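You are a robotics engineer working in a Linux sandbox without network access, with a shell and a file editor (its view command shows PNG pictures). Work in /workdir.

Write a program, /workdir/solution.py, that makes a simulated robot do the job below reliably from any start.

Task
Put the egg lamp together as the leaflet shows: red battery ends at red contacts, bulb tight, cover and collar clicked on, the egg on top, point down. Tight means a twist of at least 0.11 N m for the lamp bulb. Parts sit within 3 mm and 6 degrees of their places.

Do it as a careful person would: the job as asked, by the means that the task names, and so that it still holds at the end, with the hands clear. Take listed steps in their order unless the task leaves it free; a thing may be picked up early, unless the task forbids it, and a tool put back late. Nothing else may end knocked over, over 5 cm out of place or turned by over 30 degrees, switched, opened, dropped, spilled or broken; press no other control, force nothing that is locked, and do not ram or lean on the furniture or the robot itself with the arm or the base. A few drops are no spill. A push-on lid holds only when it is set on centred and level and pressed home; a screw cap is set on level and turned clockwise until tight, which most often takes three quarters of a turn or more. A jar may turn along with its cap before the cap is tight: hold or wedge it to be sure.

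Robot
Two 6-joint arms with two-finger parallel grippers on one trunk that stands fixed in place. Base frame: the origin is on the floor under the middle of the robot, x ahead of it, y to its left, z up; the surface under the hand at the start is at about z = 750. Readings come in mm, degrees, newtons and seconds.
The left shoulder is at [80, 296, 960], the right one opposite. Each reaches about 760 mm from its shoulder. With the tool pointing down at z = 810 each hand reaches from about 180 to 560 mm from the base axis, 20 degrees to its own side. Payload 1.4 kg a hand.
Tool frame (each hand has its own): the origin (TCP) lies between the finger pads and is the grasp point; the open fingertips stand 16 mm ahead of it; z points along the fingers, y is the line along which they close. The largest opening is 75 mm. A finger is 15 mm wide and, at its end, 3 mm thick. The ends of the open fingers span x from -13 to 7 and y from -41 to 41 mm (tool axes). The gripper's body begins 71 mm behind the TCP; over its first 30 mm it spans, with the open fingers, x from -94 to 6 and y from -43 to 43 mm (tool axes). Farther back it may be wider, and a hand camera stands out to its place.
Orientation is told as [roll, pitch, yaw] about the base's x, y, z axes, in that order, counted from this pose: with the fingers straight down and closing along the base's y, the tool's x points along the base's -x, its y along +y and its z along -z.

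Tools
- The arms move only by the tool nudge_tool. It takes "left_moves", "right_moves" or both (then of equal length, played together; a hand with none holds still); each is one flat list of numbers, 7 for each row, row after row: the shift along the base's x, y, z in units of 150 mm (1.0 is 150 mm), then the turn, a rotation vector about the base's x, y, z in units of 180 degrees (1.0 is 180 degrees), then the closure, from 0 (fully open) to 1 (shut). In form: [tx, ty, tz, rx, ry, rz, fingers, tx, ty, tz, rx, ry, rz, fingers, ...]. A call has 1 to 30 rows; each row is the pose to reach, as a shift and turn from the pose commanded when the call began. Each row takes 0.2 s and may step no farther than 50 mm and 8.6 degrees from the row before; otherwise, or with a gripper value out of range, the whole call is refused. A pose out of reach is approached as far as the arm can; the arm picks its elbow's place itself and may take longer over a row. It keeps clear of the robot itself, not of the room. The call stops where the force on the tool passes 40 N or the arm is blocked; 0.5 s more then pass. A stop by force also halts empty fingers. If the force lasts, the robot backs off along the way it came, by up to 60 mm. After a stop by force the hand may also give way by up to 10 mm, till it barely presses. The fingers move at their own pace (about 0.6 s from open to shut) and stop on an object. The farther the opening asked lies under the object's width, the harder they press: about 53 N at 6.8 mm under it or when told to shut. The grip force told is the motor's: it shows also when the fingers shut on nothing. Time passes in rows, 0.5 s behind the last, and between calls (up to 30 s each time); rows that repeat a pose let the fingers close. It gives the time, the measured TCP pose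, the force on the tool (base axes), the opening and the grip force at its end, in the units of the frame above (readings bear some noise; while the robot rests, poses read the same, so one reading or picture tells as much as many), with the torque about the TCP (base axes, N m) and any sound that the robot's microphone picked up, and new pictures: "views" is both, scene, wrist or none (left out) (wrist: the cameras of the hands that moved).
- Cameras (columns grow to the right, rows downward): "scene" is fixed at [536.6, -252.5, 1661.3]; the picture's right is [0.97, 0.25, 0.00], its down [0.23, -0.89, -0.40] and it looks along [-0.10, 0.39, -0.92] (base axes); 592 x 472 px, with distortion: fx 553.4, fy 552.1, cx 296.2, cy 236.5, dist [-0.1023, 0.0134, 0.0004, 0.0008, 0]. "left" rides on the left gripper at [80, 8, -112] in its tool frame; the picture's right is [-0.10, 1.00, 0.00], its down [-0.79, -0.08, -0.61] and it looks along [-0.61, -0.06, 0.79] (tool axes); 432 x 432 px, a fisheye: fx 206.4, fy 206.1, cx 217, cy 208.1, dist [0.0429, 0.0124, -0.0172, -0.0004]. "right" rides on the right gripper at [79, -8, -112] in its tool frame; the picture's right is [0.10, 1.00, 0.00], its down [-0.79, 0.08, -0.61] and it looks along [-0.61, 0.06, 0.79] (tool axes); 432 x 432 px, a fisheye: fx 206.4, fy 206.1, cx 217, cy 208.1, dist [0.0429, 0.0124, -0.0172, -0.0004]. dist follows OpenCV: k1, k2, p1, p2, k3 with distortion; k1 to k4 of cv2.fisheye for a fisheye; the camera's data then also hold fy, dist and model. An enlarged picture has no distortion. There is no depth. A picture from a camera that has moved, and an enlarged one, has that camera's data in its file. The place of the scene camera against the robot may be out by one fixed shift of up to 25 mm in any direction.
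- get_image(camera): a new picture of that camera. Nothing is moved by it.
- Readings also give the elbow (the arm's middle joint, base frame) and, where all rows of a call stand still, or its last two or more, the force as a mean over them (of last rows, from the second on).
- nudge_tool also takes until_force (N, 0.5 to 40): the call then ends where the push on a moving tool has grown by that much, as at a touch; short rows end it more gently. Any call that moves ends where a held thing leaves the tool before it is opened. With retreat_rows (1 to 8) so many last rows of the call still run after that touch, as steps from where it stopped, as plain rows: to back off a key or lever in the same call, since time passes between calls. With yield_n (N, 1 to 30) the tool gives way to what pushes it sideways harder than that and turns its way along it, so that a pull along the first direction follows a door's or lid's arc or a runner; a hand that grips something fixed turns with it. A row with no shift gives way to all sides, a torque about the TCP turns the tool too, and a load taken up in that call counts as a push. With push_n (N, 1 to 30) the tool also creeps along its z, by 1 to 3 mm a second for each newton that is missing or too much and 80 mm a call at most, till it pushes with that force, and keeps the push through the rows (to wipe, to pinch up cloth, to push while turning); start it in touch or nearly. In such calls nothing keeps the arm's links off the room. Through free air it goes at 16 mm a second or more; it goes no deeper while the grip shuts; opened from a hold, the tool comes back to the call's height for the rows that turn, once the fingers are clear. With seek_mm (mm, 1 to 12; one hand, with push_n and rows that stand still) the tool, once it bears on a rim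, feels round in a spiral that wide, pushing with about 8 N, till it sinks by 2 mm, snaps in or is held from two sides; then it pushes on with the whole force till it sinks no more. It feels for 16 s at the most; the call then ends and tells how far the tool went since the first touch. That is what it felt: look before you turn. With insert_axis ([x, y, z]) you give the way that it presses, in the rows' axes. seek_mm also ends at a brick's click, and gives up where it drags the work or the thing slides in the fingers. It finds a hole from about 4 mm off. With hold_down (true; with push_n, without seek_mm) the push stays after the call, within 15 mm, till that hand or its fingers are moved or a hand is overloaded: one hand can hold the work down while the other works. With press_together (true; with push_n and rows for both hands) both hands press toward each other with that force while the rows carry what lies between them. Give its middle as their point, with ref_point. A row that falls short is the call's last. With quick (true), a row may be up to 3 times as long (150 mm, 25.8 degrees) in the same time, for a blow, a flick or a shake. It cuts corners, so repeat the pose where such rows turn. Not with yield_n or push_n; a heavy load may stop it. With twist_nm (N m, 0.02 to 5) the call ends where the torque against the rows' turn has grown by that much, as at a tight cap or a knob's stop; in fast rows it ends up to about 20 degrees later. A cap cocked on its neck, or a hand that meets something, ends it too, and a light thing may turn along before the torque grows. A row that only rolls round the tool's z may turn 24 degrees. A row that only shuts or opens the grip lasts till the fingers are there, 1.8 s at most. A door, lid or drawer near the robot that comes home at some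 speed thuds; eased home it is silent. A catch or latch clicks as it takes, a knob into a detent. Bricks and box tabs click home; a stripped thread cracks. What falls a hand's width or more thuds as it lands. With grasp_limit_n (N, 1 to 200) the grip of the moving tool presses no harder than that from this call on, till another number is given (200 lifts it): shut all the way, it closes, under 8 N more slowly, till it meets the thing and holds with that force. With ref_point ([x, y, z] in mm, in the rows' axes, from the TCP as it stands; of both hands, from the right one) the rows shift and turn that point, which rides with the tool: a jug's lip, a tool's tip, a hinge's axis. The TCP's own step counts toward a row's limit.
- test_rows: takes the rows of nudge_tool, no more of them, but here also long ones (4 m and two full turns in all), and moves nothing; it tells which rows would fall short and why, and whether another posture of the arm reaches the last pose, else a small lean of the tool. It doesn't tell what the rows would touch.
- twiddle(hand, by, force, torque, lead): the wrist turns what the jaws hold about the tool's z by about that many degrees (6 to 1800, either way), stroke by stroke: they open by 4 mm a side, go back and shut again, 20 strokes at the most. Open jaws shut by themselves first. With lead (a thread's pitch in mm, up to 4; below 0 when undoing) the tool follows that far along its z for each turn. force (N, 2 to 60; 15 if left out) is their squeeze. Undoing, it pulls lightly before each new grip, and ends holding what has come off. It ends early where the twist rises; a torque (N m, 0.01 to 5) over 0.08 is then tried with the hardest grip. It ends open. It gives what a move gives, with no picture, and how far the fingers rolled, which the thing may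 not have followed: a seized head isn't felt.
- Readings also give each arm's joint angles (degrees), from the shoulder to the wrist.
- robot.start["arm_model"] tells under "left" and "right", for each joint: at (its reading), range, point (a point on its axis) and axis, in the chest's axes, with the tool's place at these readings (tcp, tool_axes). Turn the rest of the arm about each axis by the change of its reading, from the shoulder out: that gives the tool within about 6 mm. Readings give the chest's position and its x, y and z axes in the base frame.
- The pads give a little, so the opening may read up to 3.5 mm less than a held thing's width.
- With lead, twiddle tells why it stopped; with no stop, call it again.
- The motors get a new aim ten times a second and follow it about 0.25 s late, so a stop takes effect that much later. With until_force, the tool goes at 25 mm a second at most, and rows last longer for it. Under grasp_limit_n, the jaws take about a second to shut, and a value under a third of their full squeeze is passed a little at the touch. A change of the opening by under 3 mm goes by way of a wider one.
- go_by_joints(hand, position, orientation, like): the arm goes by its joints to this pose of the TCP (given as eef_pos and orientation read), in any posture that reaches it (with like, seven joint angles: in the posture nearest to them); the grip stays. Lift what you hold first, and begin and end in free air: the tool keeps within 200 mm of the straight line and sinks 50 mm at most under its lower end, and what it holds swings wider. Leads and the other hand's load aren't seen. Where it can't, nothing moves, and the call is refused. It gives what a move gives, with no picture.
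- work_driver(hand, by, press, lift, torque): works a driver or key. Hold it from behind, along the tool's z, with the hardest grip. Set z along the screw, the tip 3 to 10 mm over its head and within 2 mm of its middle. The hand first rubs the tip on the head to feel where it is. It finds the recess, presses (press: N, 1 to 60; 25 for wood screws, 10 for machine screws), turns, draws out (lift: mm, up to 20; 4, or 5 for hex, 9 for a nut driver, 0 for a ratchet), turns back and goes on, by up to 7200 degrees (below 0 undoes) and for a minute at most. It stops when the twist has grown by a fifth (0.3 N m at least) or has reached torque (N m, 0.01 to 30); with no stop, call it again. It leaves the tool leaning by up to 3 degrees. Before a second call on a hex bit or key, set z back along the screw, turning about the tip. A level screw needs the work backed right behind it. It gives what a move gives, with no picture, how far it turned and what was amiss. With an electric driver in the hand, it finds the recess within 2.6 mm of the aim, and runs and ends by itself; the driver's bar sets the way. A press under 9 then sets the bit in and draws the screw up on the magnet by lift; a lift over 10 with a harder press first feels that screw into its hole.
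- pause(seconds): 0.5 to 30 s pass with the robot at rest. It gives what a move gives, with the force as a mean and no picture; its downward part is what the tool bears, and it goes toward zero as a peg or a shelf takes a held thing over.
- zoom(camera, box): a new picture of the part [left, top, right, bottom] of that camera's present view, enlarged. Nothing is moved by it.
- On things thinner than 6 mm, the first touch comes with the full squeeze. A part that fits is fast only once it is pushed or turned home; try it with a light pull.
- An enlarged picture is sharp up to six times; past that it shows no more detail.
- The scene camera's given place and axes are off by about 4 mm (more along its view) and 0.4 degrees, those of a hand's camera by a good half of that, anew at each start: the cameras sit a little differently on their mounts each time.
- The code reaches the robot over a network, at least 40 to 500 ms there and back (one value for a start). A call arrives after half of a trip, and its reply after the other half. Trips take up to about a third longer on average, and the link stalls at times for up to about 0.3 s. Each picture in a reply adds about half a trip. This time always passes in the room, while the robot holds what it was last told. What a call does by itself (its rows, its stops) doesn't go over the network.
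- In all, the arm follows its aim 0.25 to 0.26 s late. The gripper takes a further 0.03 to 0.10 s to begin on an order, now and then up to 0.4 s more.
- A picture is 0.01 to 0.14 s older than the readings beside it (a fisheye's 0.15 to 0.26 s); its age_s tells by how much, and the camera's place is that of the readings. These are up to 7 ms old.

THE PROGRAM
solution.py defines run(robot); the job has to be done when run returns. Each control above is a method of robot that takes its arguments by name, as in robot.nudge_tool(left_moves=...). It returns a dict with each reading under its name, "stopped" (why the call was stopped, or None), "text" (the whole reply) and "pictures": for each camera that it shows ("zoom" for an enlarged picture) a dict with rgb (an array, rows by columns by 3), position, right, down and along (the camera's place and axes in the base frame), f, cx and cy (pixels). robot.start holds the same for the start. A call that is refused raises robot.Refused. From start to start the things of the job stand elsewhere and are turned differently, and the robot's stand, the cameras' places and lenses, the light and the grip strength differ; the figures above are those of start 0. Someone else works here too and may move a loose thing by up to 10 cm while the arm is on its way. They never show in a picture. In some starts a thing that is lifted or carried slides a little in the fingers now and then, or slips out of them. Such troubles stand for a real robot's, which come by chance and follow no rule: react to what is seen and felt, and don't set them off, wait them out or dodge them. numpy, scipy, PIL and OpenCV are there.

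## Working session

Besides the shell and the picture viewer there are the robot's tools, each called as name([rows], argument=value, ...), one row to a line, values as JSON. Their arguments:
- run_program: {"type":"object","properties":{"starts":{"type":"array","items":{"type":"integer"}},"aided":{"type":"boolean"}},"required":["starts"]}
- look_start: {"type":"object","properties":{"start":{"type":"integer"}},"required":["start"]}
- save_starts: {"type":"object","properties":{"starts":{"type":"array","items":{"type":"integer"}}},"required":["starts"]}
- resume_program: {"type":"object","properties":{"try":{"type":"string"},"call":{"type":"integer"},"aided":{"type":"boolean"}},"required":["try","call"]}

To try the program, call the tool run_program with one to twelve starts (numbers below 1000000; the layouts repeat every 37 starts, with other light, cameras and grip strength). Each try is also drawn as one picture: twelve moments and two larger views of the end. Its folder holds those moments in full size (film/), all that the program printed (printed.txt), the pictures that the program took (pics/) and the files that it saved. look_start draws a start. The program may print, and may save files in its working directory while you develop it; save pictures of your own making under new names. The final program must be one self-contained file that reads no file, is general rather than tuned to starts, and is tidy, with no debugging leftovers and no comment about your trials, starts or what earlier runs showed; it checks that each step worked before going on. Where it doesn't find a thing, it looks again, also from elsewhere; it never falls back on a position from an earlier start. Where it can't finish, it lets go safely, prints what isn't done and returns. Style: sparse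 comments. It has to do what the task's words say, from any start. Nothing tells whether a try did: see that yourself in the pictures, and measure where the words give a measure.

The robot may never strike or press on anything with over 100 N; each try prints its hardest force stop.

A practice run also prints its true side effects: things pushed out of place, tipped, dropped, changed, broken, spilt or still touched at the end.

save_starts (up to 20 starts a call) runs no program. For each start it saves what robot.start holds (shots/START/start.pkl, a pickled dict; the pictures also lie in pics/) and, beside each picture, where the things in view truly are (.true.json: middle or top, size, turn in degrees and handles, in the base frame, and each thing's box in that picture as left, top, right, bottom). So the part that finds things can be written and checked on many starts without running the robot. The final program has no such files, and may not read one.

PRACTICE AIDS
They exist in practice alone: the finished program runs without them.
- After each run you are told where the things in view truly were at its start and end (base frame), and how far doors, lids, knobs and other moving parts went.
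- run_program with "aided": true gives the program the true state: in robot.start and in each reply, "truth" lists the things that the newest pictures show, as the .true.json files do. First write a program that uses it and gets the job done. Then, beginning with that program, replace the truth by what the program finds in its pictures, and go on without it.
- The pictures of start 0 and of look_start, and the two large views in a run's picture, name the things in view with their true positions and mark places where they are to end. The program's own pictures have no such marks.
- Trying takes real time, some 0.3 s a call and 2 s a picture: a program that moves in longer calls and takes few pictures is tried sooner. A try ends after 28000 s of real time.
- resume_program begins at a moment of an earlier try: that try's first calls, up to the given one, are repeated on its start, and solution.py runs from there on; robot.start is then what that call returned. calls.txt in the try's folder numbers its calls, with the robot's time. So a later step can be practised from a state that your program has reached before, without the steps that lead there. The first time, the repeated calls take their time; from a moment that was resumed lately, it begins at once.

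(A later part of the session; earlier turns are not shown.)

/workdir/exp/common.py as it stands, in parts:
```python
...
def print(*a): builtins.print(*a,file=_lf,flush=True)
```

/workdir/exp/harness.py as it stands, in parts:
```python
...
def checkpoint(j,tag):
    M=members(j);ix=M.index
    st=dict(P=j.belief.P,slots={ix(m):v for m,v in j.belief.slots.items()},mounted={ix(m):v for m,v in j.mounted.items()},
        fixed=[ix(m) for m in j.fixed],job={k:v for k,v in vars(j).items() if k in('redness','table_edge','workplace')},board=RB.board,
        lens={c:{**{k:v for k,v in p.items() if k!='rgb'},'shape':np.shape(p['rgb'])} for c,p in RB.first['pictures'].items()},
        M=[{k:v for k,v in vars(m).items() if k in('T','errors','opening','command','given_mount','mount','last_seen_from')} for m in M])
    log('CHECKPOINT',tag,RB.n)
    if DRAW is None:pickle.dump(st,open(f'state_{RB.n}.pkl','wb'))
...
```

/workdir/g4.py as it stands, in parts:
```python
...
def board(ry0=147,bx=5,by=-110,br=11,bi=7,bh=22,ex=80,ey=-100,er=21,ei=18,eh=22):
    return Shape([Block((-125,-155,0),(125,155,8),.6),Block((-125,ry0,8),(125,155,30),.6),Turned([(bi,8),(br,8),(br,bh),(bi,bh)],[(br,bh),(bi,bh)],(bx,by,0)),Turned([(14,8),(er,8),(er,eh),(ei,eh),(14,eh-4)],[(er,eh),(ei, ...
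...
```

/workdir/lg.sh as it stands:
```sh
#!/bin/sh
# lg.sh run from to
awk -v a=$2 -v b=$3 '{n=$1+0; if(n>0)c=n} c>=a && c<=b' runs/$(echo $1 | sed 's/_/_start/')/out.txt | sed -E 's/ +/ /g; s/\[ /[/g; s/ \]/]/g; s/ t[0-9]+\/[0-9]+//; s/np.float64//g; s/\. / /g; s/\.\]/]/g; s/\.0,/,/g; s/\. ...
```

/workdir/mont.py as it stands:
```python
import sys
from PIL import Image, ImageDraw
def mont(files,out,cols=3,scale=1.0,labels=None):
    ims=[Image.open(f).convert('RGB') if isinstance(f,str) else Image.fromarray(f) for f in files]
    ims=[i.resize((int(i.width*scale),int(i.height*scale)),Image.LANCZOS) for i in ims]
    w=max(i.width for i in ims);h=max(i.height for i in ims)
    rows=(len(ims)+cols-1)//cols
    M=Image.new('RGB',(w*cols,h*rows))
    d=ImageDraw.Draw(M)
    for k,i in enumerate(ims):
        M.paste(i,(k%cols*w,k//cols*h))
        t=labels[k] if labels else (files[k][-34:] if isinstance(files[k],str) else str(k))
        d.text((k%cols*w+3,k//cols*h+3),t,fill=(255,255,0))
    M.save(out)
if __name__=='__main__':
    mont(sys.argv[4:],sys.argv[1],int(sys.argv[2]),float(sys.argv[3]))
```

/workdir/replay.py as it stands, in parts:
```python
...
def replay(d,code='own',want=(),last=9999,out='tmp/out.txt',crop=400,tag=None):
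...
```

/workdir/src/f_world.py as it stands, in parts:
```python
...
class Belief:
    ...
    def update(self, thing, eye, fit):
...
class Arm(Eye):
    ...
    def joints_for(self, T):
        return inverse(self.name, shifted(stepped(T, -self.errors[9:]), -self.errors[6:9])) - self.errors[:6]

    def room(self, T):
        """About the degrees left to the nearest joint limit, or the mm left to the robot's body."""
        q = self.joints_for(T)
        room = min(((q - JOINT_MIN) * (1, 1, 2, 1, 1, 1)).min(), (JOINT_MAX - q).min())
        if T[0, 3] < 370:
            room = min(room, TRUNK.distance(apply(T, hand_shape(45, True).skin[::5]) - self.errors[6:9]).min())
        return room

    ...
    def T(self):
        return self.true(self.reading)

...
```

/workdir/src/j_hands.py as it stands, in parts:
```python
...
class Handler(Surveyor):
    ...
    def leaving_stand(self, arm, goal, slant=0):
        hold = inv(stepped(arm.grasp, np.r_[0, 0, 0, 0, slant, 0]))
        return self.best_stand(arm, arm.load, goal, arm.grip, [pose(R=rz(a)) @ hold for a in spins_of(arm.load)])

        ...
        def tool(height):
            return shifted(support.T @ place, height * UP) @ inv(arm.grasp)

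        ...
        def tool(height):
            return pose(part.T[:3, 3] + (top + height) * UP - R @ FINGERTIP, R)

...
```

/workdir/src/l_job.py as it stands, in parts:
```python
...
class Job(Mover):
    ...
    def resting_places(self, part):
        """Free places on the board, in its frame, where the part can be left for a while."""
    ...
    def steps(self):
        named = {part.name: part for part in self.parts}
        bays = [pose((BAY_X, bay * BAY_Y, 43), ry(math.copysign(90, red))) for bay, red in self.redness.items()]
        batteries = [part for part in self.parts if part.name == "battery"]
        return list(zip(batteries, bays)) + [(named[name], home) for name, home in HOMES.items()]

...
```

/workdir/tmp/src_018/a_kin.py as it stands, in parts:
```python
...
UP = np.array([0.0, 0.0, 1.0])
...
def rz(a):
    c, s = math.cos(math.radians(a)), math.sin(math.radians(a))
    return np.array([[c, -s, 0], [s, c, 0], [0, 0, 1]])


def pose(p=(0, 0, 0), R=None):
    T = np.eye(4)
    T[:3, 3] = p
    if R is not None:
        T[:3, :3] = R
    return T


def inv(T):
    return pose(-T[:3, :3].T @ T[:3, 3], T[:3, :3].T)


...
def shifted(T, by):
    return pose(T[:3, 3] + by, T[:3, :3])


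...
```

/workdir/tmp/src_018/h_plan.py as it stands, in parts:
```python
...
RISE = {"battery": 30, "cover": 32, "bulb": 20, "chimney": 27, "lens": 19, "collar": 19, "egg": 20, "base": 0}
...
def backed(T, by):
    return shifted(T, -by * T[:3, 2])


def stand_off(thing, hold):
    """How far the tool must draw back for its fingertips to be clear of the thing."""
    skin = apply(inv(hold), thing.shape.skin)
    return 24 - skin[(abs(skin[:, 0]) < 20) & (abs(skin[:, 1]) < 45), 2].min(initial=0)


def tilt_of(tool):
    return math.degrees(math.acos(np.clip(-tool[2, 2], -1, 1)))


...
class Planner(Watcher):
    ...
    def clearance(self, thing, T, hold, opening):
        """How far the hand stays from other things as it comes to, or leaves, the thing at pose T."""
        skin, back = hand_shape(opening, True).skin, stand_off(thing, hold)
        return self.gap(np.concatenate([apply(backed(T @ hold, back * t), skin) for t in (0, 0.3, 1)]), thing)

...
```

```bash
cd /workdir; cat show.py; cat replay.py; cat st.py; cat exp/e8.py; ls runs/020_start133 runs/020_start133/film
```

```text
"""show.py cols scale run:call ...  -> tmp/a.png"""
import sys
from dev import *
from replay import readlog
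ims=[];C={}
for a in sys.argv[3:]:
    d,i=a.split(':');d='runs/'+d.replace('_','_start')
    C[d]=C.get(d) or readlog(d);i=int(i)
    while not C[d][i][2]['pictures']:i+=1
    ims.append(bright(list(C[d][i][2]['pictures'].values())[0]['rgb']))
mont(ims,'tmp/a.png',int(sys.argv[1]),float(sys.argv[2]),sys.argv[3:])
"""replay.py rundir [code=own|new[:exp]] [calls a-b,..]: rerun the program on logged replies, drawing fits to tmp/a.png"""
import sys,pickle,glob,copy,numpy as np,cv2
from mont import mont
def readlog(d):
    L=[];f=open(d+'/log.pkl','rb')
    while 1:
        try:n,kw,r=pickle.load(f)
        except EOFError:return L
        for p in r['pictures'].values():p['rgb']=cv2.imdecode(p['rgb'],1)
        L.append((n,kw,r))
class Done(BaseException):pass
class Fake:
    class Refused(Exception):pass
    def __init__(s,L,last):s.L=L;s.i=0;s.start=L[0][2];s.last=last
    def __getattr__(s,name):
        def f(**kw):
            s.i+=1
            if s.i>=len(s.L) or s.i>s.last or s.L[s.i][0]!=name:raise Done(s.i,name)
            return s.L[s.i][2]
        return f
def replay(d,code='own',want=(),last=9999,out='tmp/out.txt',crop=400,tag=None):
    import dev
    ims=[];labs=[]
    def DRAW(n,t,views,st,shape,T,screens):
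        if n in want and (tag is None or any(x in t for x in tag.split(','))):
            for v,(vT,sc) in list(zip(views,st))[::-1][:3]:
                v=copy.copy(v);v.T=vT;v.screens=sc;ims.append(dev.draw(v,[(shape,T,screens)],2 if v.dist is None else 4,crop));labs.append(f'{d[-8:]} {n} {t}')
    src=open(d+'/solution.py').read() if code=='own' else ''.join(open(f).read() for f in sorted(glob.glob('src/*.py'))+['exp/harness.py']+[f'exp/{e}.py' for e in code.split(':')[1:]])
    open('tmp/replayed.py','w').write(src)
    G=dict(OUT=out,DRAW=DRAW);exec(compile(src,'tmp/replayed.py','exec'),G)
    try:G['run'](Fake(readlog(d),last))
    except Done as e:print('stopped',e)
    return G,ims,labs
if __name__=='__main__':
    want=[i for r in (sys.argv[3].split(',') if len(sys.argv)>3 else []) for i in range(int(r.split('-')[0]),int(r.split('-')[-1])+1)]
    G,ims,labs=replay(sys.argv[1],sys.argv[2] if len(sys.argv)>2 else 'own',want,max(want or [9999]),tag=sys.argv[4] if len(sys.argv)>4 else None)
    if ims:mont(ims[:20],'tmp/a.png',min(5,len(ims)),1 if len(ims)<=10 else .85,labs)
"""from st import *; j=state('011_5',257): the job as it stood at a checkpoint"""
from dev import *
from replay import readlog
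def state(run,n):
    d='runs/'+run.replace('_','_start');L=readlog(d);st=pickle.load(open(f'{d}/state_{n}.pkl','rb'))
    k=max(i for i in range(n+1) if 'left_eef_pos' in L[i][2])
    class R: start={**L[k][2],'pictures':L[0][2]['pictures']}
    j=Job(R);M=[j.scene,j.left,j.right,j.board,j.base,j.scale]+j.parts
    j.belief.P=st['P'];j.belief.slots={M[i]:v for i,v in st['slots'].items()};j.mounted={M[i]:v for i,v in st['mounted'].items()}
    vars(j).update(st['job']);j.fixed=[M[i] for i in st['fixed']]
    for m,dd in zip(M,st['M']):vars(m).update(dd)
    j.L=L;j.named={p.name:p for p in j.parts}
    return j
def experiment(robot):
    j,resumed=start_job(robot)
    try:
        if not resumed: j.persist(j.survey);checkpoint(j,'survey')
        j.persist(j.draw_base_near);checkpoint(j,'base')
        for part,home in j.steps():
            if part in j.fixed:continue
            j.persist(j.take_stock);j.persist(j.mount,part,home);checkpoint(j,part.name)
    except Trouble as t:
        log('FAILED',t);print('FAILED',t);j.persist(j.free_hands)
    j.persist(j.withdraw);j.scene.snap()
    for p in j.parts:log('FINAL',p.name,truerel(p))
runs/020_start133:
calls.txt
film
film.png
fits.pkl
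log.pkl
out.txt
pics
printed.txt
solution.py
state_107.pkl
state_26.pkl
state_74.pkl

runs/020_start133/film:
00_0s.png
01_15s.png
02_41s.png
03_69s.png
04_100s.png
05_150s.png
06_195s.png
07_226s.png
08_267s.png
09_319s.png
10_389s.png
11_434s.png
```

```bash
cd /workdir; ./lg.sh 020_133 20 80 230
```

```text
 20 fingers right True [0.9] d[0.9 -1 0.2 0 0 -0]
 20 sight right board True [0.67, 0.61, 0.61] d[-35.7 9.1 -6.2 -0.5 0.7 6.5] |err [0 -0 0] tilt 0.0 true [548, 128, 765] t0 y-47.0
 20 register True nofit [-1 0.2 -0.5 -0.4 0 5.5 -1.2 11.1 0.9 -0 0 0 -0 -0 -0]
 20 sight right base True [0.68, 0.68, 0.68] d[0 -0.3 -0.4 0.1 0.1 -0] |err [-1.8 -0.8 0.5] tilt 0.0 true [720, -93, 774] t0 y77.0
 20 sight right board True [0.65, 0.64, 0.64] d[11.1 -3.4 4.1 -0.3 -1 -0.1] |err [0 -0 0] tilt 0.0 true [548, 128, 765] t0 y-47.0
 20 register True nofit [0.5 2.1 -2.4 -0.2 0.1 7 -2.3 -0.2 6.1 -0.3 -0.3 0 -0.1 0.1 -0.1]
 20 sight right base True [0.62, 0.59] d[-0.2 0.6 -2.2 0.4 -0.1 -0] |err [-2.1 -0.7 0.5] tilt 0.0 true [720, -93, 774] t0 y77.0
 20 sight right board True [0.7, 0.7, 0.7] d[-0.5 2.3 1.5 0.3 0.2 0.2] |err [-0 0 0] tilt 0.0 true [548, 128, 765] t0 y-47.0
 20 register True nofit [0.2 2.3 -2.3 -0.3 0.3 6.7 -4.7 3 7.7 0 -0.4 -0.3 -0.2 -0 -0.1]
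 20 sight right base True [0.85, 0.85] d[-0.2 -0.4 -0.1 0 0 -0.1] |err [-2.1 -0.9 0.5] tilt 0.0 true [720, -93, 774] t0 y77.0
21 r 14 at [528.1 -28.4 919.2] q [29 46 56 51 89 -6] lag [0.1 1.3 0.1 0.3 0.1 -0.1] F [1.3, 0.3, -0.5] w 75.0 0.1 
 22 sight right board True [0.68, 0.68, 0.68] d[2.3 -4.2 -1.3 -0.4 0.1 -0.2] |err [0 0 0] tilt 0.0 true [548, 128, 765] t0 y-47.0
 22 register True nofit [0.4 1.8 -2 -0.2 0.3 6.9 -3.1 3.5 5.3 -1.1 1.5 0.1 0.2 0.1 0.1]
 22 sight right base True [0.67, 0.67] d[-0.5 0.1 -0.4 0.2 -0.2 -0.1] |err [-2.3 -0.7 0.5] tilt 0.0 true [720, -93, 774] t0 y77.0
23 r 14 at [529.1 -8.3 912.5] q [35 50 51 55 92 -61] lag [-1 -0.4 -2.5 0.1 0.3 -0.1] F [0.6, 0.6, -0.1] w 75.0 0.1 
 24 sight right board True [0.68, 0.68, 0.68] d[-1.4 3.3 -3.2 2.5 2.2 0.3] |err [-0 0 0] tilt 0.0 true [548, 128, 765] t0 y-47.0
 24 register True nofit [0.4 2 -2.1 -0.1 0.3 6.9 -3.1 3.4 6 -0.6 0.7 -0.8 0.1 0.1 -0.1]
 24 sight right base True [0.76, 0.76] d[0.9 1.2 0.8 -0.2 -0.1 0.3] |err [-2.4 -0.5 0.5] tilt 0.0 true [720, -93, 774] t0 y77.0
 24 edge [0.93] d[0 0.1 -0.9 0 0 0.2] -44.81189570763222 344.96401719382305
 24 search scale 0.912538179967568 [0.91] d[2.3 3 1 -0.1 0 0.2] |err [-4.4 -0.4 -0] tilt 0.0 true [849, -240, 759] t0 y-45.0
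 24 search collar 0.8646992132637656 [0.86] d[-0.2 -1.1 0.6 0.5 1 -6] |err [-1.1 -0.6 0.6] tilt 1.1 true [598, 32, 769] t0 y60.0
 24 search battery 0.7455869784633669 [0.75] d[0.3 0.8 1.2 0.1 0.1 -6.2] |err [0.1 1 0.2] tilt 90.1 true [408, 105, 774] t11 y-47.0
 24 search battery 0.7484450578551829 [0.75] d[-0.2 -2.1 1.5 -0.2 -0.2 -6.5] |err [0.9 0.8 0.5] tilt 89.7 true [451, 146, 774] t11 y-47.0
 24 search lens 0.7652730015173109 [0.77] d[1 -1.7 0.8 -0.1 0.8 5.4] |err [-0.1 0.4 0.8] tilt 0.8 true [537, 110, 769] t0 y-47.0
 24 search cover 0.8088343682313176 [0.81] d[-1.8 -3.4 1.4 0.6 -0.1 5.3] |err [1.3 -0.2 1.4] tilt 0.6 true [516, 260, 784] t0 y-100.0
 24 search chimney 0.7636547846733003 [0.76] d[-1 1.3 -0.6 -0.6 0.7 1.5] |err [0.3 -1.3 -0.6] tilt 0.9 true [622, 165, 797] t0 y19.0
 24 search egg 0.6992070270638653 [0.7, 0.48, 0.47] d[-0.2 0.9 0.3 -1.9 -1.3 2.3] |err [-1.4 0.7 0.3] tilt 2.4 true [475, -78, 781] t0 y24.0
 24 search bulb 0.814839298844261 [0.81] d[0.6 -2 0.8 -0 0.2 5.6] |err [-0.2 1 1.3] tilt 0.2 true [440, 38, 784] t0 y-176.0
25 r 14 at [480.1 -58.2 913] q [29 50 46 72 90 -7] lag [-0.4 -0.6 -2 -0.2 0 0] F [-0.5, 0, -0.4] w 75.0 0.0 
 26 search egg 0.9198967347791391 [0.92, 0.92, 0.75] d[2.2 -1.2 -0.2 0.2 0 -0.4] |err [-4.3 -0.5 -0.2] tilt 0.2 true [475, -78, 781] t0 y24.0
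CHECKPOINT survey 26
 way 24.4 (array([587.4, -144.6]), 77, 137)
 way 26.8 (array([597.4, -154.6]), 77, 137)
 26 TAKE base right 2 cost 3.8 lean 45 tilt 45 20
27 r 12 at [661.8 -141.5 821.5] q [17 59 61 17 103 7] lag [-1 0.5 1 -0 0.5 0.5] F [-2, -0.7, 1.1] w 19.9 0.0 
 28 sight right base True [0.77, 0.77, 0.77] d[2.8 -3.8 -1.7 -0.2 0 -0.1] |err [-1.1 -2.9 0.5] tilt 0.0 true [720, -93, 774] t0 y77.0
29 r 8 at [681.4 -145.4 805.5] q [16 66 52 19 103 7] lag [0.2 -0.3 1.9 0.1 -0.1 -0.1] F [-2.6, 0, 0.2] w 19.9 0.1 
 30 sight right base True [0.72, 0.72, 0.72] d[-0.2 -0.4 -0.8 -0.1 0.1 0.2] |err [-1.2 -3.1 0.5] tilt 0.0 true [720, -93, 774] t0 y77.0
31 r 1 at [682.6 -147.1 804.6] q [16 66 52 18 104 9] lag [1.2 -2.1 0.5 0.8 -0.8 -2.3] F [-1.3, -1.2, 0.7] w 2.8 59.9 {'grasp_limit_n': 200} 
32 r 12 at [614.8 -177.8 805.9] q [14 47 89 -2 102 6] lag [5.3 2.9 2.2 1 -1.9 -1] F [5.3, 2.7, 0] w 2.8 60.0 
33 r 3 at [614.9 -177.7 805.1] q [14 48 89 -2 102 6] lag [0.1 0.1 -0.8 -0 0.1 0] F [-1.6, 0.5, 0] w 2.8 59.7 
34 r 1 at [614.9 -177.6 805] q [14 48 89 -2 102 6] lag [0.1 0.2 -0.9 -0 0.1 0] F [0.4, 0.1, 0.9] w 19.8 0.0 
35 r 5 at [596.3 -177.4 820.5] q [15 42 95 -2 103 7] lag [-0.9 -0.3 -1.8 -0 0.3 0.3] F [1.2, 0.5, -0.9] w 19.8 0.2 
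 36 search base 0.73755771170926 [0.74, 0.61, 0.55] d[-16.5 0.5 1.2 0.1 0.1 6] |err [-1.7 -1.1 0.5] tilt 0.0 true [645, -120, 774] t0 y86.0
 way 23.9 (array([584.1, -137.9]), 86, 131)
 way 28.9 (array([604.1, -157.9]), 86, 131)
 36 TAKE egg left 45 cost 1.2 lean 30 tilt 30 63
37 r 18 at [278.2 -430.9 982.6] q [-25 -3 108 70 90 -50] lag [0.5 -0.8 0.4 -0.2 -0.1 -0.5] F [1.4, -1.2, 0.3] w 19.8 0.1 
38 l 25 at [455.7 -48.5 826.6] q [43 48 75 28 90 -4] lag [0 0.4 0.1 0.3 0.2 -0.3] F [0.5, -1.9, 0.7] w 62.5 0.1 heard: thud
 39 sight left egg True [0.92] d[4.3 -1.4 3.5 -0.8 -0.5 0.5] |err [-1.6 -1.4 2.9] tilt 0.7 true [475, -78, 781] t0 y24.0
40 l 12 at [474.3 -63.6 791.4] q [43 56 68 26 90 -3] lag [-1.1 0.6 0.9 0.4 0.1 -0.2] F [-1.5, 1.4, 0.7] w 62.5 0.0 
 41 sight left egg True [0.93] d[0.6 0.7 0.1 -0.2 -0 0.3] |err [-1.1 -0.8 2.9] tilt 0.9 true [475, -78, 781] t0 y24.0
42 l 1 at [475.5 -64.5 791.9] q [43 56 68 25 90 -3] lag [0.1 -0.2 1.3 0.1 -0.1 -0.1] F [0.8, -1, 1.7] w 44.6 12.5 {'grasp_limit_n': 10} 
43 l 4 at [474.9 -64.8 806] q [43 55 66 28 90 -3] lag [-0.4 -0.5 -4.6 0.4 0.2 -0.1] F [0.5, -0.4, -1.5] w 44.6 12.2 
 44 load True [0.92] d[-0.9 0.9 -0.4 -0 0.3 -0.1] in hand [-0.2 0.1 9.6] [-28.4 0.6 -49.8] |err [-1.3 -0.8 4.2] tilt 0.9 true [474, -79, 794] t1 y24.0
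45 l 17 at [528.8 15.1 819.2] q [33 54 66 32 92 -1] lag [-1.7 -0.3 -0 0.2 0.4 -0.5] F [0.2, 0.2, -0.3] w 44.6 12.4 
 46 load True [0.79] d[0.3 -0.5 -0.5 0.1 0.2 0] in hand [-0.4 -0.2 10.3] [-28.6 0.5 -49.6] |err [0.9 -0.8 1.7] tilt 0.7 true [527, 1, 809] t1 y37.0
 46 sight left board True [0.78, 0.78, 0.78] d[0.9 -0.4 2.1 -0.1 0.1 0.2] |err [0 0 0] tilt 0.0 true [548, 128, 765] t0 y-47.0
47 l 2 at [529 16.3 813.3] q [33 54 66 31 92 -1] lag [-1.9 0.7 0.6 0.3 0.6 -0.3] F [-1.2, 1.8, -0.4] w 44.6 12.2 
 48 load True [0.83] d[1.4 -0.8 -1.2 -0.3 -0.3 0] in hand [-1.2 -0.3 12.1] [-28.2 0.7 -49.8] |err [1.1 -1.1 -1.6] tilt 0.3 true [528, 2, 805] t1 y37.0
 48 sight left board True [0.8, 0.8, 0.8] d[0.3 0.3 0.2 -0.2 0.1 -0] |err [0 0 0] tilt 0.0 true [548, 128, 765] t0 y-47.0
49 l 1 at [526.8 18 809.5] q [33 54 67 30 92 -1] lag [-3 1.4 -2.5 0.2 0.5 -0.2] F [1.9, -0.3, -1.1] w 44.6 12.8 
50 l 4 at [529.9 17.2 802.3] q [33 55 67 30 92 -1] lag [0.1 0.6 0.3 0.1 0.3 -0.1] F [-2.8, 1.9, 0] w 44.6 12.2 
51 l 2 at [530.4 16.1 799.8] q [33 55 68 28 92 -1] lag [0.6 -0.5 1.8 -0.2 -0.1 -0.2] F [-0.2, 0.9, 0.8] w 44.6 12.4 
 51 SET egg at [80.8 -99.9 39.8] want [80 -100 40]
52 l 1 at [529.8 16.5 798.2] q [33 55 68 28 92 -1] lag [-0 -0.1 0.2 -0.1 -0 -0.2] F [0.8, -0.8, -0.8] w 62.5 0.0 
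53 l 9 at [512.9 25 832.1] q [33 47 74 30 92 -1] lag [1.5 -0.5 -1.9 -0.2 -0.1 -0.4] F [1.3, -0.4, -0.4] w 62.5 0.1 
 way 24.4 (array([585.3, -137.7]), 86, 131)
 way 24.4 (array([585.3, -137.7]), 86, 131)
 53 TAKE base right 2 cost 1.1 lean 25 tilt 25 20
54 l 26 at [264.2 469.5 976] q [-30 -3 108 69 90 -50] lag [1.6 0.3 -1.1 0.3 -0.1 0.1] F [0.8, 0.1, 0.2] w 62.5 0.0 
55 r 19 at [606 -176.7 827] q [12 60 51 46 92 -2] lag [-2.3 1.1 0.2 0 0.5 0.6] F [-2.1, 0, 0.2] w 19.8 0.1 
 56 sight right base True [0.79, 0.79, 0.79] d[-0.5 -1.5 -1.5 -0.2 0.1 0.1] |err [-3.2 -2.4 0.5] tilt 0.0 true [645, -120, 774] t0 y86.0
57 r 7 at [617.2 -177.2 805.7] q [12 65 46 45 92 -1] lag [-1.2 0.6 0.6 0.1 0.3 0.2] F [-3, -0.4, -0.3] w 19.8 0.0 
 58 sight right base True [0.79, 0.79, 0.79] d[0 -0.8 -0.3 -0 0.1 -0.1] |err [-3.2 -3.1 0.5] tilt 0.0 true [645, -120, 774] t0 y86.0
59 r 1 at [623 -176.6 806] q [12 65 46 44 93 1] lag [4.3 1.1 0.9 1 -0.9 -2.8] F [3.5, 0.5, 0.8] w 2.8 60.2 {'grasp_limit_n': 200} 
60 r 12 at [558.1 -189.1 807.4] q [12 44 86 21 95 3] lag [18.5 -1.5 2.2 1.1 -4.2 -4.5] F [8.1, -0.2, -0.4] w 3.6 59.8 
61 r 5 at [559.7 -191.1 807.4] q [12 44 86 21 96 5] lag [1.4 -2 0 0.1 -0.4 -1.9] F [3.1, 1.4, 0.3] w 2.7 60.1 
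62 r 1 at [559.3 -190.9 807.3] q [12 44 86 21 95 3] lag [1.1 -1.8 0 -0.3 -0.2 -0.6] F [-1, -1.3, -0.7] w 19.8 0.1 
63 r 5 at [547.1 -191.7 826.8] q [12 40 89 23 95 3] lag [0.6 -2 -1.5 -0.2 -0.1 -0.2] F [1.2, 0.2, -0.1] w 19.8 0.1 
 64 search base 0.8128600615856265 [0.81] d[-2.6 -2.8 1 0.1 0.1 0.6] |err [-4.4 0.7 0.5] tilt 0.0 true [586, -136, 774] t0 y88.0
 way 23.9 (array([586.8, -146.4]), 89, 134)
 way 23.9 (array([586.8, -146.4]), 89, 134)
 64 TAKE base right 47 cost 1.2 lean 30 tilt 30 65
65 r 11 at [570.6 -88.3 825.5] q [22 52 68 31 92 -4] lag [0.1 -0.8 0.8 -0 0.1 -0.3] F [-2.2, -0.6, 0.5] w 64.6 0.0 
 66 sight right base True [0.84, 0.84, 0.84] d[0.9 -1.6 -0.3 -0.1 0.1 -0.4] |err [-3.6 -0.7 0.5] tilt 0.0 true [586, -136, 774] t0 y88.0
67 r 8 at [585.4 -84.3 799.3] q [22 58 62 31 92 -4] lag [-0.8 -0.4 1.4 -0.1 0.2 -0.1] F [-2.1, -1.6, 0.3] w 64.6 0.0 
 68 sight right base True [0.82, 0.82, 0.82] d[-0.4 -0.4 -0.4 0 0 0] |err [-4 -1 0.5] tilt 0.0 true [586, -136, 774] t0 y88.0
69 r 1 at [585.8 -83.6 799.5] q [22 58 62 30 92 -3] lag [-0.4 0.3 1.4 0.1 0 -0.2] F [1.8, -0.3, 0.5] w 46.2 60.1 {'grasp_limit_n': 200} 
70 r 20 at [562.8 -116.2 798.9] q [15 53 71 33 68 -49] lag [7.6 4.9 1.1 1.4 -1.1 -1.4] F [4.2, 1.9, 0.6] w 46.9 60.4 
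71 r 4 at [562.9 -115.7 798.6] q [15 53 71 33 68 -49] lag [0.2 0.5 -0.3 0.2 -0.1 -0] F [2.3, 0.1, 1.8] w 46.9 60.0 
72 r 1 at [561.7 -116 797.7] q [15 53 71 33 67 -49] lag [-1 0.2 -1.3 0.2 0.1 0] F [2.9, 0.1, -0.2] w 64.6 0.0 
73 r 7 at [554.8 -131.3 822.5] q [14 48 74 35 67 -50] lag [-0.4 -1.2 -2.2 -0.1 -0.2 -0.4] F [1.3, -0.1, -1.3] w 64.6 0.0 
 74 search base 0.8365987738169105 [0.84] d[-1.3 -1.9 0.6 -0.1 -0.1 -1.5] |err [-3.7 -1.4 0.5] tilt 0.0 true [583, -159, 774] t0 y118.0
 way 23.4 (array([586.7, -146.5]), 118, 133)
CHECKPOINT base 74
75 r 22 at [278.6 -428.3 980.6] q [-25 -3 108 70 90 -50] lag [1.2 1 -0.7 0.2 0 0.1] F [1, -0.5, 0.3] w 64.6 0.1 
 76 REFIND bulb [0.9, 0.84, 0.84] d[-2.5 1.7 -0 -0.3 -1.1 0] |err [-35.1 -44.8 13.3] tilt 0.2 true [474, 84, 772] t72 y75.0
77 l 21 at [428.8 38.4 918.2] q [39 46 54 71 90 -29] lag [0.4 0 1.9 -0.1 -0.1 -0.2] F [-1.5, 1.2, -0.5] w 62.5 0.1 
79 l 14 at [448.7 56 917.8] q [31 47 52 72 88 22] lag [0.5 -0 0.4 0 -0.2 -0.4] F [-2.1, 0.2, -0.5] w 62.5 0.1 
 80 search bulb 0.7619002733814663 [0.76, 0.54] d[6.6 -0.2 -13 -0.7 -0.1 1.2] |err [4.1 2.6 -0.5] tilt 0.7 true [474, 84, 772] t72 y75.0
```

```bash
cd /workdir; cat runs/020_start133/printed.txt | head -20; ./lg.sh 020_133 107 146 230
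```

```text
FAILED there is no place to leave the battery
<run_path>.Trouble: there is no place to leave the battery
 107 sight right base True [0.85, 0.85, 0.85] d[-0.3 2.6 0.6 0 -0 0.3] |err [-4.5 1.1 0.5] tilt 0.0 true [583, -159, 774] t0 y118.0
 107 sight right battery True [0.81, 0.64, 0.64] d[2 1.1 -0.6 0 0 -0.5] |err [-4.3 1 -1.3] tilt 89.7 true [584, -206, 793] t9 y-62.0
 107 CHECK battery [-42.2 20.7 41.7] [-57.3 0.6 0.3] TRUE [([-42, 21.2, 43], 9, -180.0)]
CHECKPOINT battery 107
108 r 18 at [278.1 -430 979.8] q [-25 -3 108 70 90 -50] lag [0.9 -1 -0.7 -0.2 0.1 -0.4] F [0.6, -0.8, 0.6] w 33.2 0.2 
 109 stock [0.73, 0.64, 0.79, 0.84, 0.84, 0.9, 0.76, 0.82]
 109 TAKE battery right 26 cost 7.8 lean 80 tilt 22 33
111 r 28 at [451.2 142.2 812.7] q [50 63 50 47 83 -90] lag [-0.2 -1.2 1 -0.2 -0.1 -0.2] F [-2.6, -1.3, 0.4] w 33.2 0.0 
 112 sight right battery True [0.78, 0.78, 0.78] d[-5.5 7.1 1.3 1.2 1.1 -1] |err [-0.5 2.2 1.6] tilt 91.3 true [447, 151, 774] t11 y-48.0
 112 TROUBLE the hand has no room at the battery
113 r 3 at [453.8 141.3 812.1] q [50 63 49 47 83 -90] lag [0.2 0.2 0.5 0.1 -0 -0.1] F [-0.6, -1, 0.7] w 33.2 0.1 
 115 TAKE battery right 26 cost 10.4 lean 80 tilt 23 44
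116 r 3 at [448.7 147.9 814.1] q [50 63 49 47 82 -89] lag [1.6 -1 1.4 -0.2 -0.3 0.2] F [-0.3, -0.3, 0.4] w 43.9 0.0 
 117 sight right battery True [0.78, 0.78, 0.78] d[-1.3 1.2 0.1 0.2 0.2 0.1] |err [-1.7 3.4 1.7] tilt 91.6 true [447, 151, 774] t11 y-48.0
118 r 8 at [450 160.9 786.6] q [51 69 43 46 82 -88] lag [0.6 -0.4 1.8 -0.2 -0.4 0.3] F [-0.3, -0.1, 0] w 43.9 0.0 
 119 sight right battery True [0.7, 0.7, 0.69] d[-0.3 0.1 -0 -0.3 0 0] |err [-2 3.4 1.7] tilt 91.4 true [447, 151, 774] t11 y-48.0
120 r 1 at [449.3 161.1 784.8] q [51 69 43 46 82 -88] lag [-0 -0.2 -0.1 -0.2 -0.4 0.1] F [-0.2, -1.1, 0.2] w 25.1 29.2 {'grasp_limit_n': 30} 
121 r 6 at [449 159.5 809.5] q [51 68 40 51 81 -88] lag [-0.3 -1.8 -5.4 -0.4 0.2 0.1] F [0.1, 0.4, -1.6] w 25.1 29.1 
 122 load True [0.63, 0.59, 0.59] d[-0.6 -0.6 2.1 0.3 0.2 0.4] in hand [-2.9 0.1 8.9] [56.5 -0 -9.3] |err [-0.6 3.1 3.5] tilt 92.0 true [445, 150, 798] t14 y-48.0
 122 TROUBLE there is no place to leave the battery
123 r 3 at [449.1 157.4 808.4] q [51 68 40 52 81 -88] lag [-1.4 -1.5 -0.9 -0.3 0.2 -0.1] F [0.3, 1.6, -1.5] w 25.1 29.2 
124 r 1 at [449.1 157.4 808.3] q [51 68 40 52 81 -88] lag [-1.4 -1.5 -1 -0.3 0.2 -0.1] F [0.4, 0.8, -0.2] w 25.1 29.0 
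 126 TROUBLE there is no place to leave the battery
127 r 1 at [448 156.6 807.2] q [51 68 40 52 81 -88] lag [-1.1 -0.8 -1.1 -0.2 0.2 0] F [0.1, 0.9, -0.4] w 25.1 29.2 
 129 TROUBLE there is no place to leave the battery
130 r 1 at [447.5 155.9 806.4] q [51 68 40 52 81 -88] lag [-0.5 -0.6 -0.8 -0.2 0.1 -0.1] F [-0.5, -0.3, -0.5] w 25.1 28.9 
 132 TROUBLE there is no place to leave the battery
133 r 3 at [445.6 154.5 803.9] q [51 68 40 52 81 -88] lag [-0.8 -0.1 -0.1 -0.2 0.2 0] F [-0.4, -0.4, -0.7] w 25.1 28.8 
134 r 1 at [445.5 154.5 803.8] q [51 68 41 52 81 -88] lag [-0.9 -0.1 -0.2 -0.2 0.2 0] F [0.4, 0.2, -0.1] w 25.1 28.6 
 136 TROUBLE there is no place to leave the battery
137 r 1 at [444.9 153.9 803.2] q [51 68 41 52 81 -88] lag [-0.6 -0.6 -0.6 -0.1 0.1 0] F [0.3, -0.2, -0.7] w 25.1 28.8 
FAILED there is no place to leave the battery
140 r 3 at [442.6 151.6 799.9] q [51 68 42 52 81 -88] lag [-1.3 -1.2 -1.5 -0.2 0.3 -0] F [1.3, 0.8, -0.5] w 25.1 29.2 
141 r 1 at [442.5 151.5 799.9] q [51 68 41 52 81 -88] lag [-1.4 -1.3 -1.5 -0.3 0.4 -0] F [1.3, 1.1, -0.6] w 25.1 28.5 
142 r 6 at [441.8 150.6 827.7] q [51 67 37 58 81 -88] lag [-0.7 -0.8 -2.2 -0.2 0.2 0] F [1.3, 2.1, -1.6] w 25.1 28.8 
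 144 TROUBLE there is no place to leave the battery
145 r 1 at [441.1 150.1 826.7] q [51 67 37 58 81 -88] lag [-0.7 -0.5 -1 -0.2 0.1 0] F [-1, -0.4, -1.8] w 25.1 29.2 
```

View /workdir/runs/020_start133/film.png

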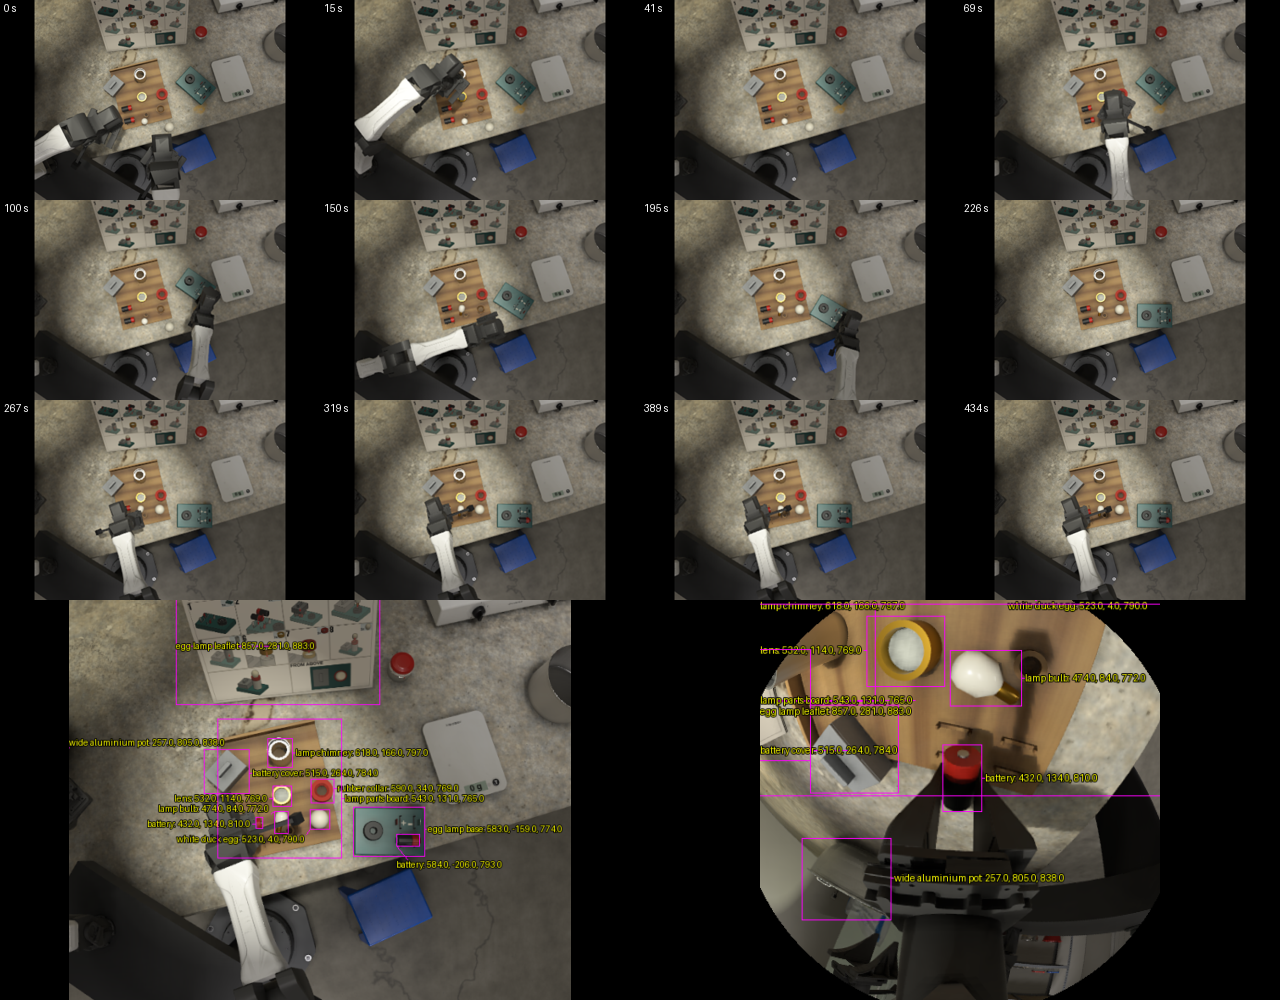

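```bash
cd /workdir; cat > t17.py <<'EOF'
from replay import *
G,_,_=replay('runs/020_start133','own',(),122)
globals().update({k:v for k,v in G.items() if not k.startswith('__')})
j=RB.job;arm=j.right;part=arm.load
home=dict(j.steps())[part]
print(arm.grasp)
def dbg(goal):
    hold=inv(arm.grasp)
    for a in range(0,360,5):
        h=pose(R=rz(a))@hold;tool=goal@h
        if tilt_of(tool)<70:
            away=[tool, shifted(tool, RISE[part.name] * UP), backed(tool, stand_off(part, h))]
            print(a,round(tilt_of(tool)),[round(arm.room(P),1) for P in away],arm.joints_for(tool).round(),'slope',round(math.degrees(math.asin(tool[2,1]))),[round(j.clearance(part,goal,h,o),1) for o in (44,33)])
print('home');dbg(j.base.T@home)
print('from');dbg(part.taken_from[-1])
P=j.resting_places(part);print(len(P))
for p in P: print(p[:3,3],(j.board.T@p)[:3,2], j.leaving_stand(arm,j.board.T@p) is not None)
import pickle
checkpoint(j,'x')
EOF
time ./py t17.py; ls state_*
```

```text
stopped (123, 'nudge_tool')
[[ 0.2  0.1  1.  -2.9]
 [ 0.3 -0.9 -0.   0.1]
 [ 0.9  0.3 -0.2  8.9]
 [ 0.   0.   0.   1. ]]
home
0 22 [np.float64(-49.8), np.float64(-49.8), np.float64(-49.8)] [ 12.  84.  13. 101. 104.  68.] slope -20 [np.float64(-1.6), np.float64(0.3)]
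5 27 [np.float64(-49.8), np.float64(-49.8), np.float64(-49.8)] [ 13.  85.  13. 105. 105.  69.] slope -25 [np.float64(-3.3), np.float64(-1.0)]
10 32 [np.float64(-49.8), np.float64(-49.8), np.float64(-49.8)] [ 13.  86.  13. 109. 106.  69.] slope -30 [np.float64(-4.9), np.float64(-2.1)]
15 36 [np.float64(-49.8), np.float64(-49.8), np.float64(-49.8)] [ 13.  87.  13. 113. 107.  70.] slope -35 [np.float64(-6.3), np.float64(-3.1)]
20 41 [np.float64(-49.8), np.float64(-49.8), np.float64(-49.8)] [ 14.  88.  13. 117. 108.  71.] slope -40 [np.float64(-7.6), np.float64(-4.0)]
25 46 [np.float64(-49.8), np.float64(-49.8), np.float64(-49.8)] [ 14.  89.  13. 121. 109.  72.] slope -45 [np.float64(-8.7), np.float64(-4.8)]
30 51 [np.float64(-49.8), np.float64(-49.8), np.float64(-49.8)] [ 14.  90.  13. 125. 110.  73.] slope -50 [np.float64(-9.6), np.float64(-5.3)]
35 56 [np.float64(-49.8), np.float64(-49.8), np.float64(-49.8)] [ 14.  91.  13. 129. 110.  75.] slope -55 [np.float64(-10.3), np.float64(-5.8)]
40 61 [np.float64(-49.8), np.float64(-49.8), np.float64(-49.8)] [ 14.  93.  13. 133. 111.  76.] slope -60 [np.float64(-10.8), np.float64(-6.0)]
45 66 [np.float64(-49.8), np.float64(-51.9), np.float64(-51.0)] [ 15.  94.  13. 137. 111.  77.] slope -65 [np.float64(-11.2), np.float64(-6.2)]
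270 70 [np.float64(31.6), np.float64(35.5), np.float64(27.7)] [  4.  58. 109. -55.  76.  75.] slope 70 [np.float64(-11.5), np.float64(-11.8)]
275 65 [np.float64(40.7), np.float64(44.2), np.float64(37.6)] [  4.  54. 108. -46.  78.  73.] slope 65 [np.float64(-11.3), np.float64(-11.8)]
280 60 [np.float64(45.8), np.float64(45.8), np.float64(46.3)] [  5.  52. 106. -37.  79.  71.] slope 60 [np.float64(-12.8), np.float64(-12.8)]
285 55 [np.float64(47.3), np.float64(47.3), np.float64(47.7)] [  5.  50. 103. -28.  80.  70.] slope 55 [np.float64(-12.2), np.float64(-11.8)]
290 50 [np.float64(48.5), np.float64(48.5), np.float64(48.9)] [  6.  49.  99. -18.  82.  68.] slope 50 [np.float64(-11.2), np.float64(-11.8)]
295 45 [np.float64(49.6), np.float64(49.6), np.float64(49.9)] [ 6. 49. 95. -9. 83. 67.] slope 45 [np.float64(-11.0), np.float64(-10.5)]
300 41 [np.float64(50.5), np.float64(50.5), np.float64(50.7)] [ 7. 50. 89.  1. 85. 67.] slope 40 [np.float64(-10.8), np.float64(-7.5)]
305 36 [np.float64(51.2), np.float64(51.2), np.float64(51.3)] [ 7. 51. 83. 11. 87. 66.] slope 35 [np.float64(-9.8), np.float64(-4.2)]
310 31 [np.float64(51.7), np.float64(51.7), np.float64(51.8)] [ 8. 53. 75. 21. 89. 65.] slope 30 [np.float64(-6.8), np.float64(-2.1)]
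315 26 [np.float64(52.1), np.float64(51.2), np.float64(52.0)] [ 8. 57. 66. 31. 90. 65.] slope 25 [np.float64(-3.2), np.float64(-0.9)]
320 22 [np.float64(34.8), np.float64(28.8), np.float64(42.7)] [ 9. 61. 55. 42. 92. 65.] slope 20 [np.float64(-1.4), np.float64(0.4)]
325 17 [np.float64(4.0), np.float64(-6.3), np.float64(11.1)] [ 9. 68. 40. 55. 94. 65.] slope 15 [np.float64(0.4), np.float64(1.8)]
330 13 [np.float64(-49.8), np.float64(-49.8), np.float64(-49.8)] [10. 81. 13. 74. 96. 65.] slope 10 [np.float64(2.2), np.float64(3.3)]
335 10 [np.float64(-49.8), np.float64(-49.8), np.float64(-49.8)] [10. 81. 13. 79. 97. 65.] slope 5 [np.float64(3.2), np.float64(5.0)]
340 9 [np.float64(-49.8), np.float64(-49.8), np.float64(-49.8)] [11. 81. 13. 83. 99. 65.] slope 0 [np.float64(4.0), np.float64(5.5)]
345 11 [np.float64(-49.8), np.float64(-49.8), np.float64(-49.8)] [ 11.  82.  13.  88. 100.  66.] slope -5 [np.float64(4.2), np.float64(4.8)]
350 14 [np.float64(-49.8), np.float64(-49.8), np.float64(-49.8)] [ 12.  82.  13.  92. 102.  66.] slope -10 [np.float64(2.2), np.float64(3.2)]
355 18 [np.float64(-49.8), np.float64(-49.8), np.float64(-49.8)] [ 12.  83.  13.  97. 103.  67.] slope -15 [np.float64(0.2), np.float64(1.7)]
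from
0 23 [np.float64(9.7), np.float64(3.3), np.float64(22.0)] [ 51.  70.  43.  46.  82. -88.] slope -20 [np.float64(1.0), np.float64(-0.8)]
5 27 [np.float64(28.9), np.float64(28.9), np.float64(28.6)] [ 51.  63.  57.  33.  83. -88.] slope -25 [np.float64(-0.7), np.float64(-0.8)]
10 32 [np.float64(28.9), np.float64(28.9), np.float64(28.6)] [ 52.  59.  68.  22.  84. -88.] slope -30 [np.float64(-2.3), np.float64(-1.2)]
15 37 [np.float64(28.8), np.float64(28.8), np.float64(28.5)] [ 52.  57.  76.  11.  85. -88.] slope -35 [np.float64(-3.7), np.float64(-0.6)]
20 41 [np.float64(28.5), np.float64(28.5), np.float64(28.3)] [ 52.  55.  83.   1.  86. -88.] slope -40 [np.float64(-4.0), np.float64(-1.5)]
25 46 [np.float64(28.2), np.float64(28.2), np.float64(28.1)] [ 52.  54.  89.  -9.  87. -89.] slope -45 [np.float64(-4.0), np.float64(-2.2)]
30 51 [np.float64(27.8), np.float64(27.8), np.float64(27.7)] [ 53.  55.  94. -19.  88. -89.] slope -50 [np.float64(-4.0), np.float64(-2.8)]
35 56 [np.float64(27.3), np.float64(27.3), np.float64(27.2)] [ 53.  56.  98. -29.  88. -90.] slope -55 [np.float64(-3.9), np.float64(-3.2)]
40 61 [np.float64(26.7), np.float64(26.7), np.float64(26.7)] [ 53.  57. 100. -38.  89. -90.] slope -60 [np.float64(-4.0), np.float64(-3.5)]
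45 66 [np.float64(26.0), np.float64(26.0), np.float64(26.0)] [ 53.  60. 102. -47.  90. -91.] slope -65 [np.float64(-4.0), np.float64(-3.7)]
275 66 [np.float64(-49.8), np.float64(-51.6), np.float64(-50.7)] [ 49.  95.  13. 137.  74. -96.] slope 65 [np.float64(-16.5), np.float64(-16.5)]
280 61 [np.float64(-49.8), np.float64(-49.8), np.float64(-49.8)] [ 49.  94.  13. 133.  74. -95.] slope 60 [np.float64(-16.5), np.float64(-16.5)]
285 56 [np.float64(-49.8), np.float64(-49.8), np.float64(-49.8)] [ 49.  93.  13. 129.  74. -94.] slope 55 [np.float64(-14.8), np.float64(-14.8)]
290 51 [np.float64(-49.8), np.float64(-49.8), np.float64(-49.8)] [ 49.  91.  13. 125.  74. -94.] slope 50 [np.float64(-8.1), np.float64(-8.1)]
295 46 [np.float64(-49.8), np.float64(-49.8), np.float64(-49.8)] [ 49.  90.  13. 121.  75. -93.] slope 45 [np.float64(-4.0), np.float64(-2.3)]
300 41 [np.float64(-49.8), np.float64(-49.8), np.float64(-49.8)] [ 49.  89.  13. 117.  75. -93.] slope 40 [np.float64(-3.9), np.float64(-1.6)]
305 36 [np.float64(-49.8), np.float64(-49.8), np.float64(-49.8)] [ 49.  88.  13. 113.  75. -92.] slope 35 [np.float64(-3.8), np.float64(-0.7)]
310 32 [np.float64(-49.8), np.float64(-49.8), np.float64(-49.8)] [ 49.  87.  13. 109.  76. -92.] slope 30 [np.float64(-2.4), np.float64(-1.0)]
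315 27 [np.float64(-49.8), np.float64(-49.8), np.float64(-49.8)] [ 49.  86.  13. 105.  76. -91.] slope 25 [np.float64(-0.8), np.float64(-0.6)]
320 23 [np.float64(-49.8), np.float64(-49.8), np.float64(-49.8)] [ 49.  85.  13. 100.  77. -91.] slope 20 [np.float64(1.0), np.float64(-1.0)]
325 18 [np.float64(-49.8), np.float64(-49.8), np.float64(-49.8)] [ 50.  85.  13.  96.  77. -90.] slope 15 [np.float64(2.8), np.float64(-0.3)]
330 15 [np.float64(-49.8), np.float64(-49.8), np.float64(-49.8)] [ 50.  84.  13.  92.  78. -90.] slope 10 [np.float64(4.8), np.float64(0.2)]
335 12 [np.float64(-49.8), np.float64(-49.8), np.float64(-49.8)] [ 50.  84.  13.  87.  78. -89.] slope 5 [np.float64(4.9), np.float64(0.2)]
340 11 [np.float64(-49.8), np.float64(-49.8), np.float64(-49.8)] [ 50.  83.  13.  82.  79. -89.] slope 0 [np.float64(4.6), np.float64(-0.9)]
345 12 [np.float64(-49.8), np.float64(-49.8), np.float64(-49.8)] [ 50.  83.  13.  77.  80. -89.] slope -5 [np.float64(4.0), np.float64(-1.2)]
350 15 [np.float64(-49.8), np.float64(-49.8), np.float64(-49.8)] [ 51.  83.  13.  72.  80. -88.] slope -10 [np.float64(3.2), np.float64(-0.7)]
355 19 [np.float64(-49.8), np.float64(-49.8), np.float64(-36.4)] [ 51.  84.  13.  67.  81. -88.] slope -15 [np.float64(2.3), np.float64(-0.9)]
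24
[-60. -15.  23.] [ 0.7 -0.7  0. ] False
[-30.  30.  23.] [ 0.7 -0.7  0. ] False
[75. 30. 23.] [ 0.7 -0.7  0. ] False
[ 30. -75.  23.] [ 1.   0.2 -0. ] False
[-75. -15.  23.] [ 1.   0.2 -0. ] False
[-30.  15.  23.] [ 1.   0.2 -0. ] False
[-75. -15.  23.] [ 0.3  1.  -0. ] False
[45. 15. 23.] [ 0.3  1.  -0. ] False
[-30.  30.  23.] [ 0.3  1.  -0. ] False
[-60. -15.  23.] [-0.7  0.7 -0. ] False
[-30.  30.  23.] [-0.7  0.7 -0. ] False
[75. 30. 23.] [-0.7  0.7 -0. ] False
[ 30. -75.  23.] [-1.  -0.2  0. ] False
[-75. -15.  23.] [-1.  -0.2  0. ] False
[-30.  15.  23.] [-1.  -0.2  0. ] False
[-45. -30.  23.] [-0.3 -1.   0. ] False
[-75.   0.  23.] [-0.3 -1.   0. ] False
[45. 15. 23.] [-0.3 -1.   0. ] False
[ 30. -90.  33.] [0. 0. 1.] False
[-45. -45.  33.] [0. 0. 1.] False
[-75. -15.  33.] [0. 0. 1.] False
[ 30. -90.  33.] [-0. -0. -1.] False
[-45. -45.  33.] [-0. -0. -1.] False
[-75. -15.  33.] [-0. -0. -1.] False
real	1m48.288s
user	1m47.139s
sys	0m0.393s
ls: cannot access 'state_*': No such file or directory
```

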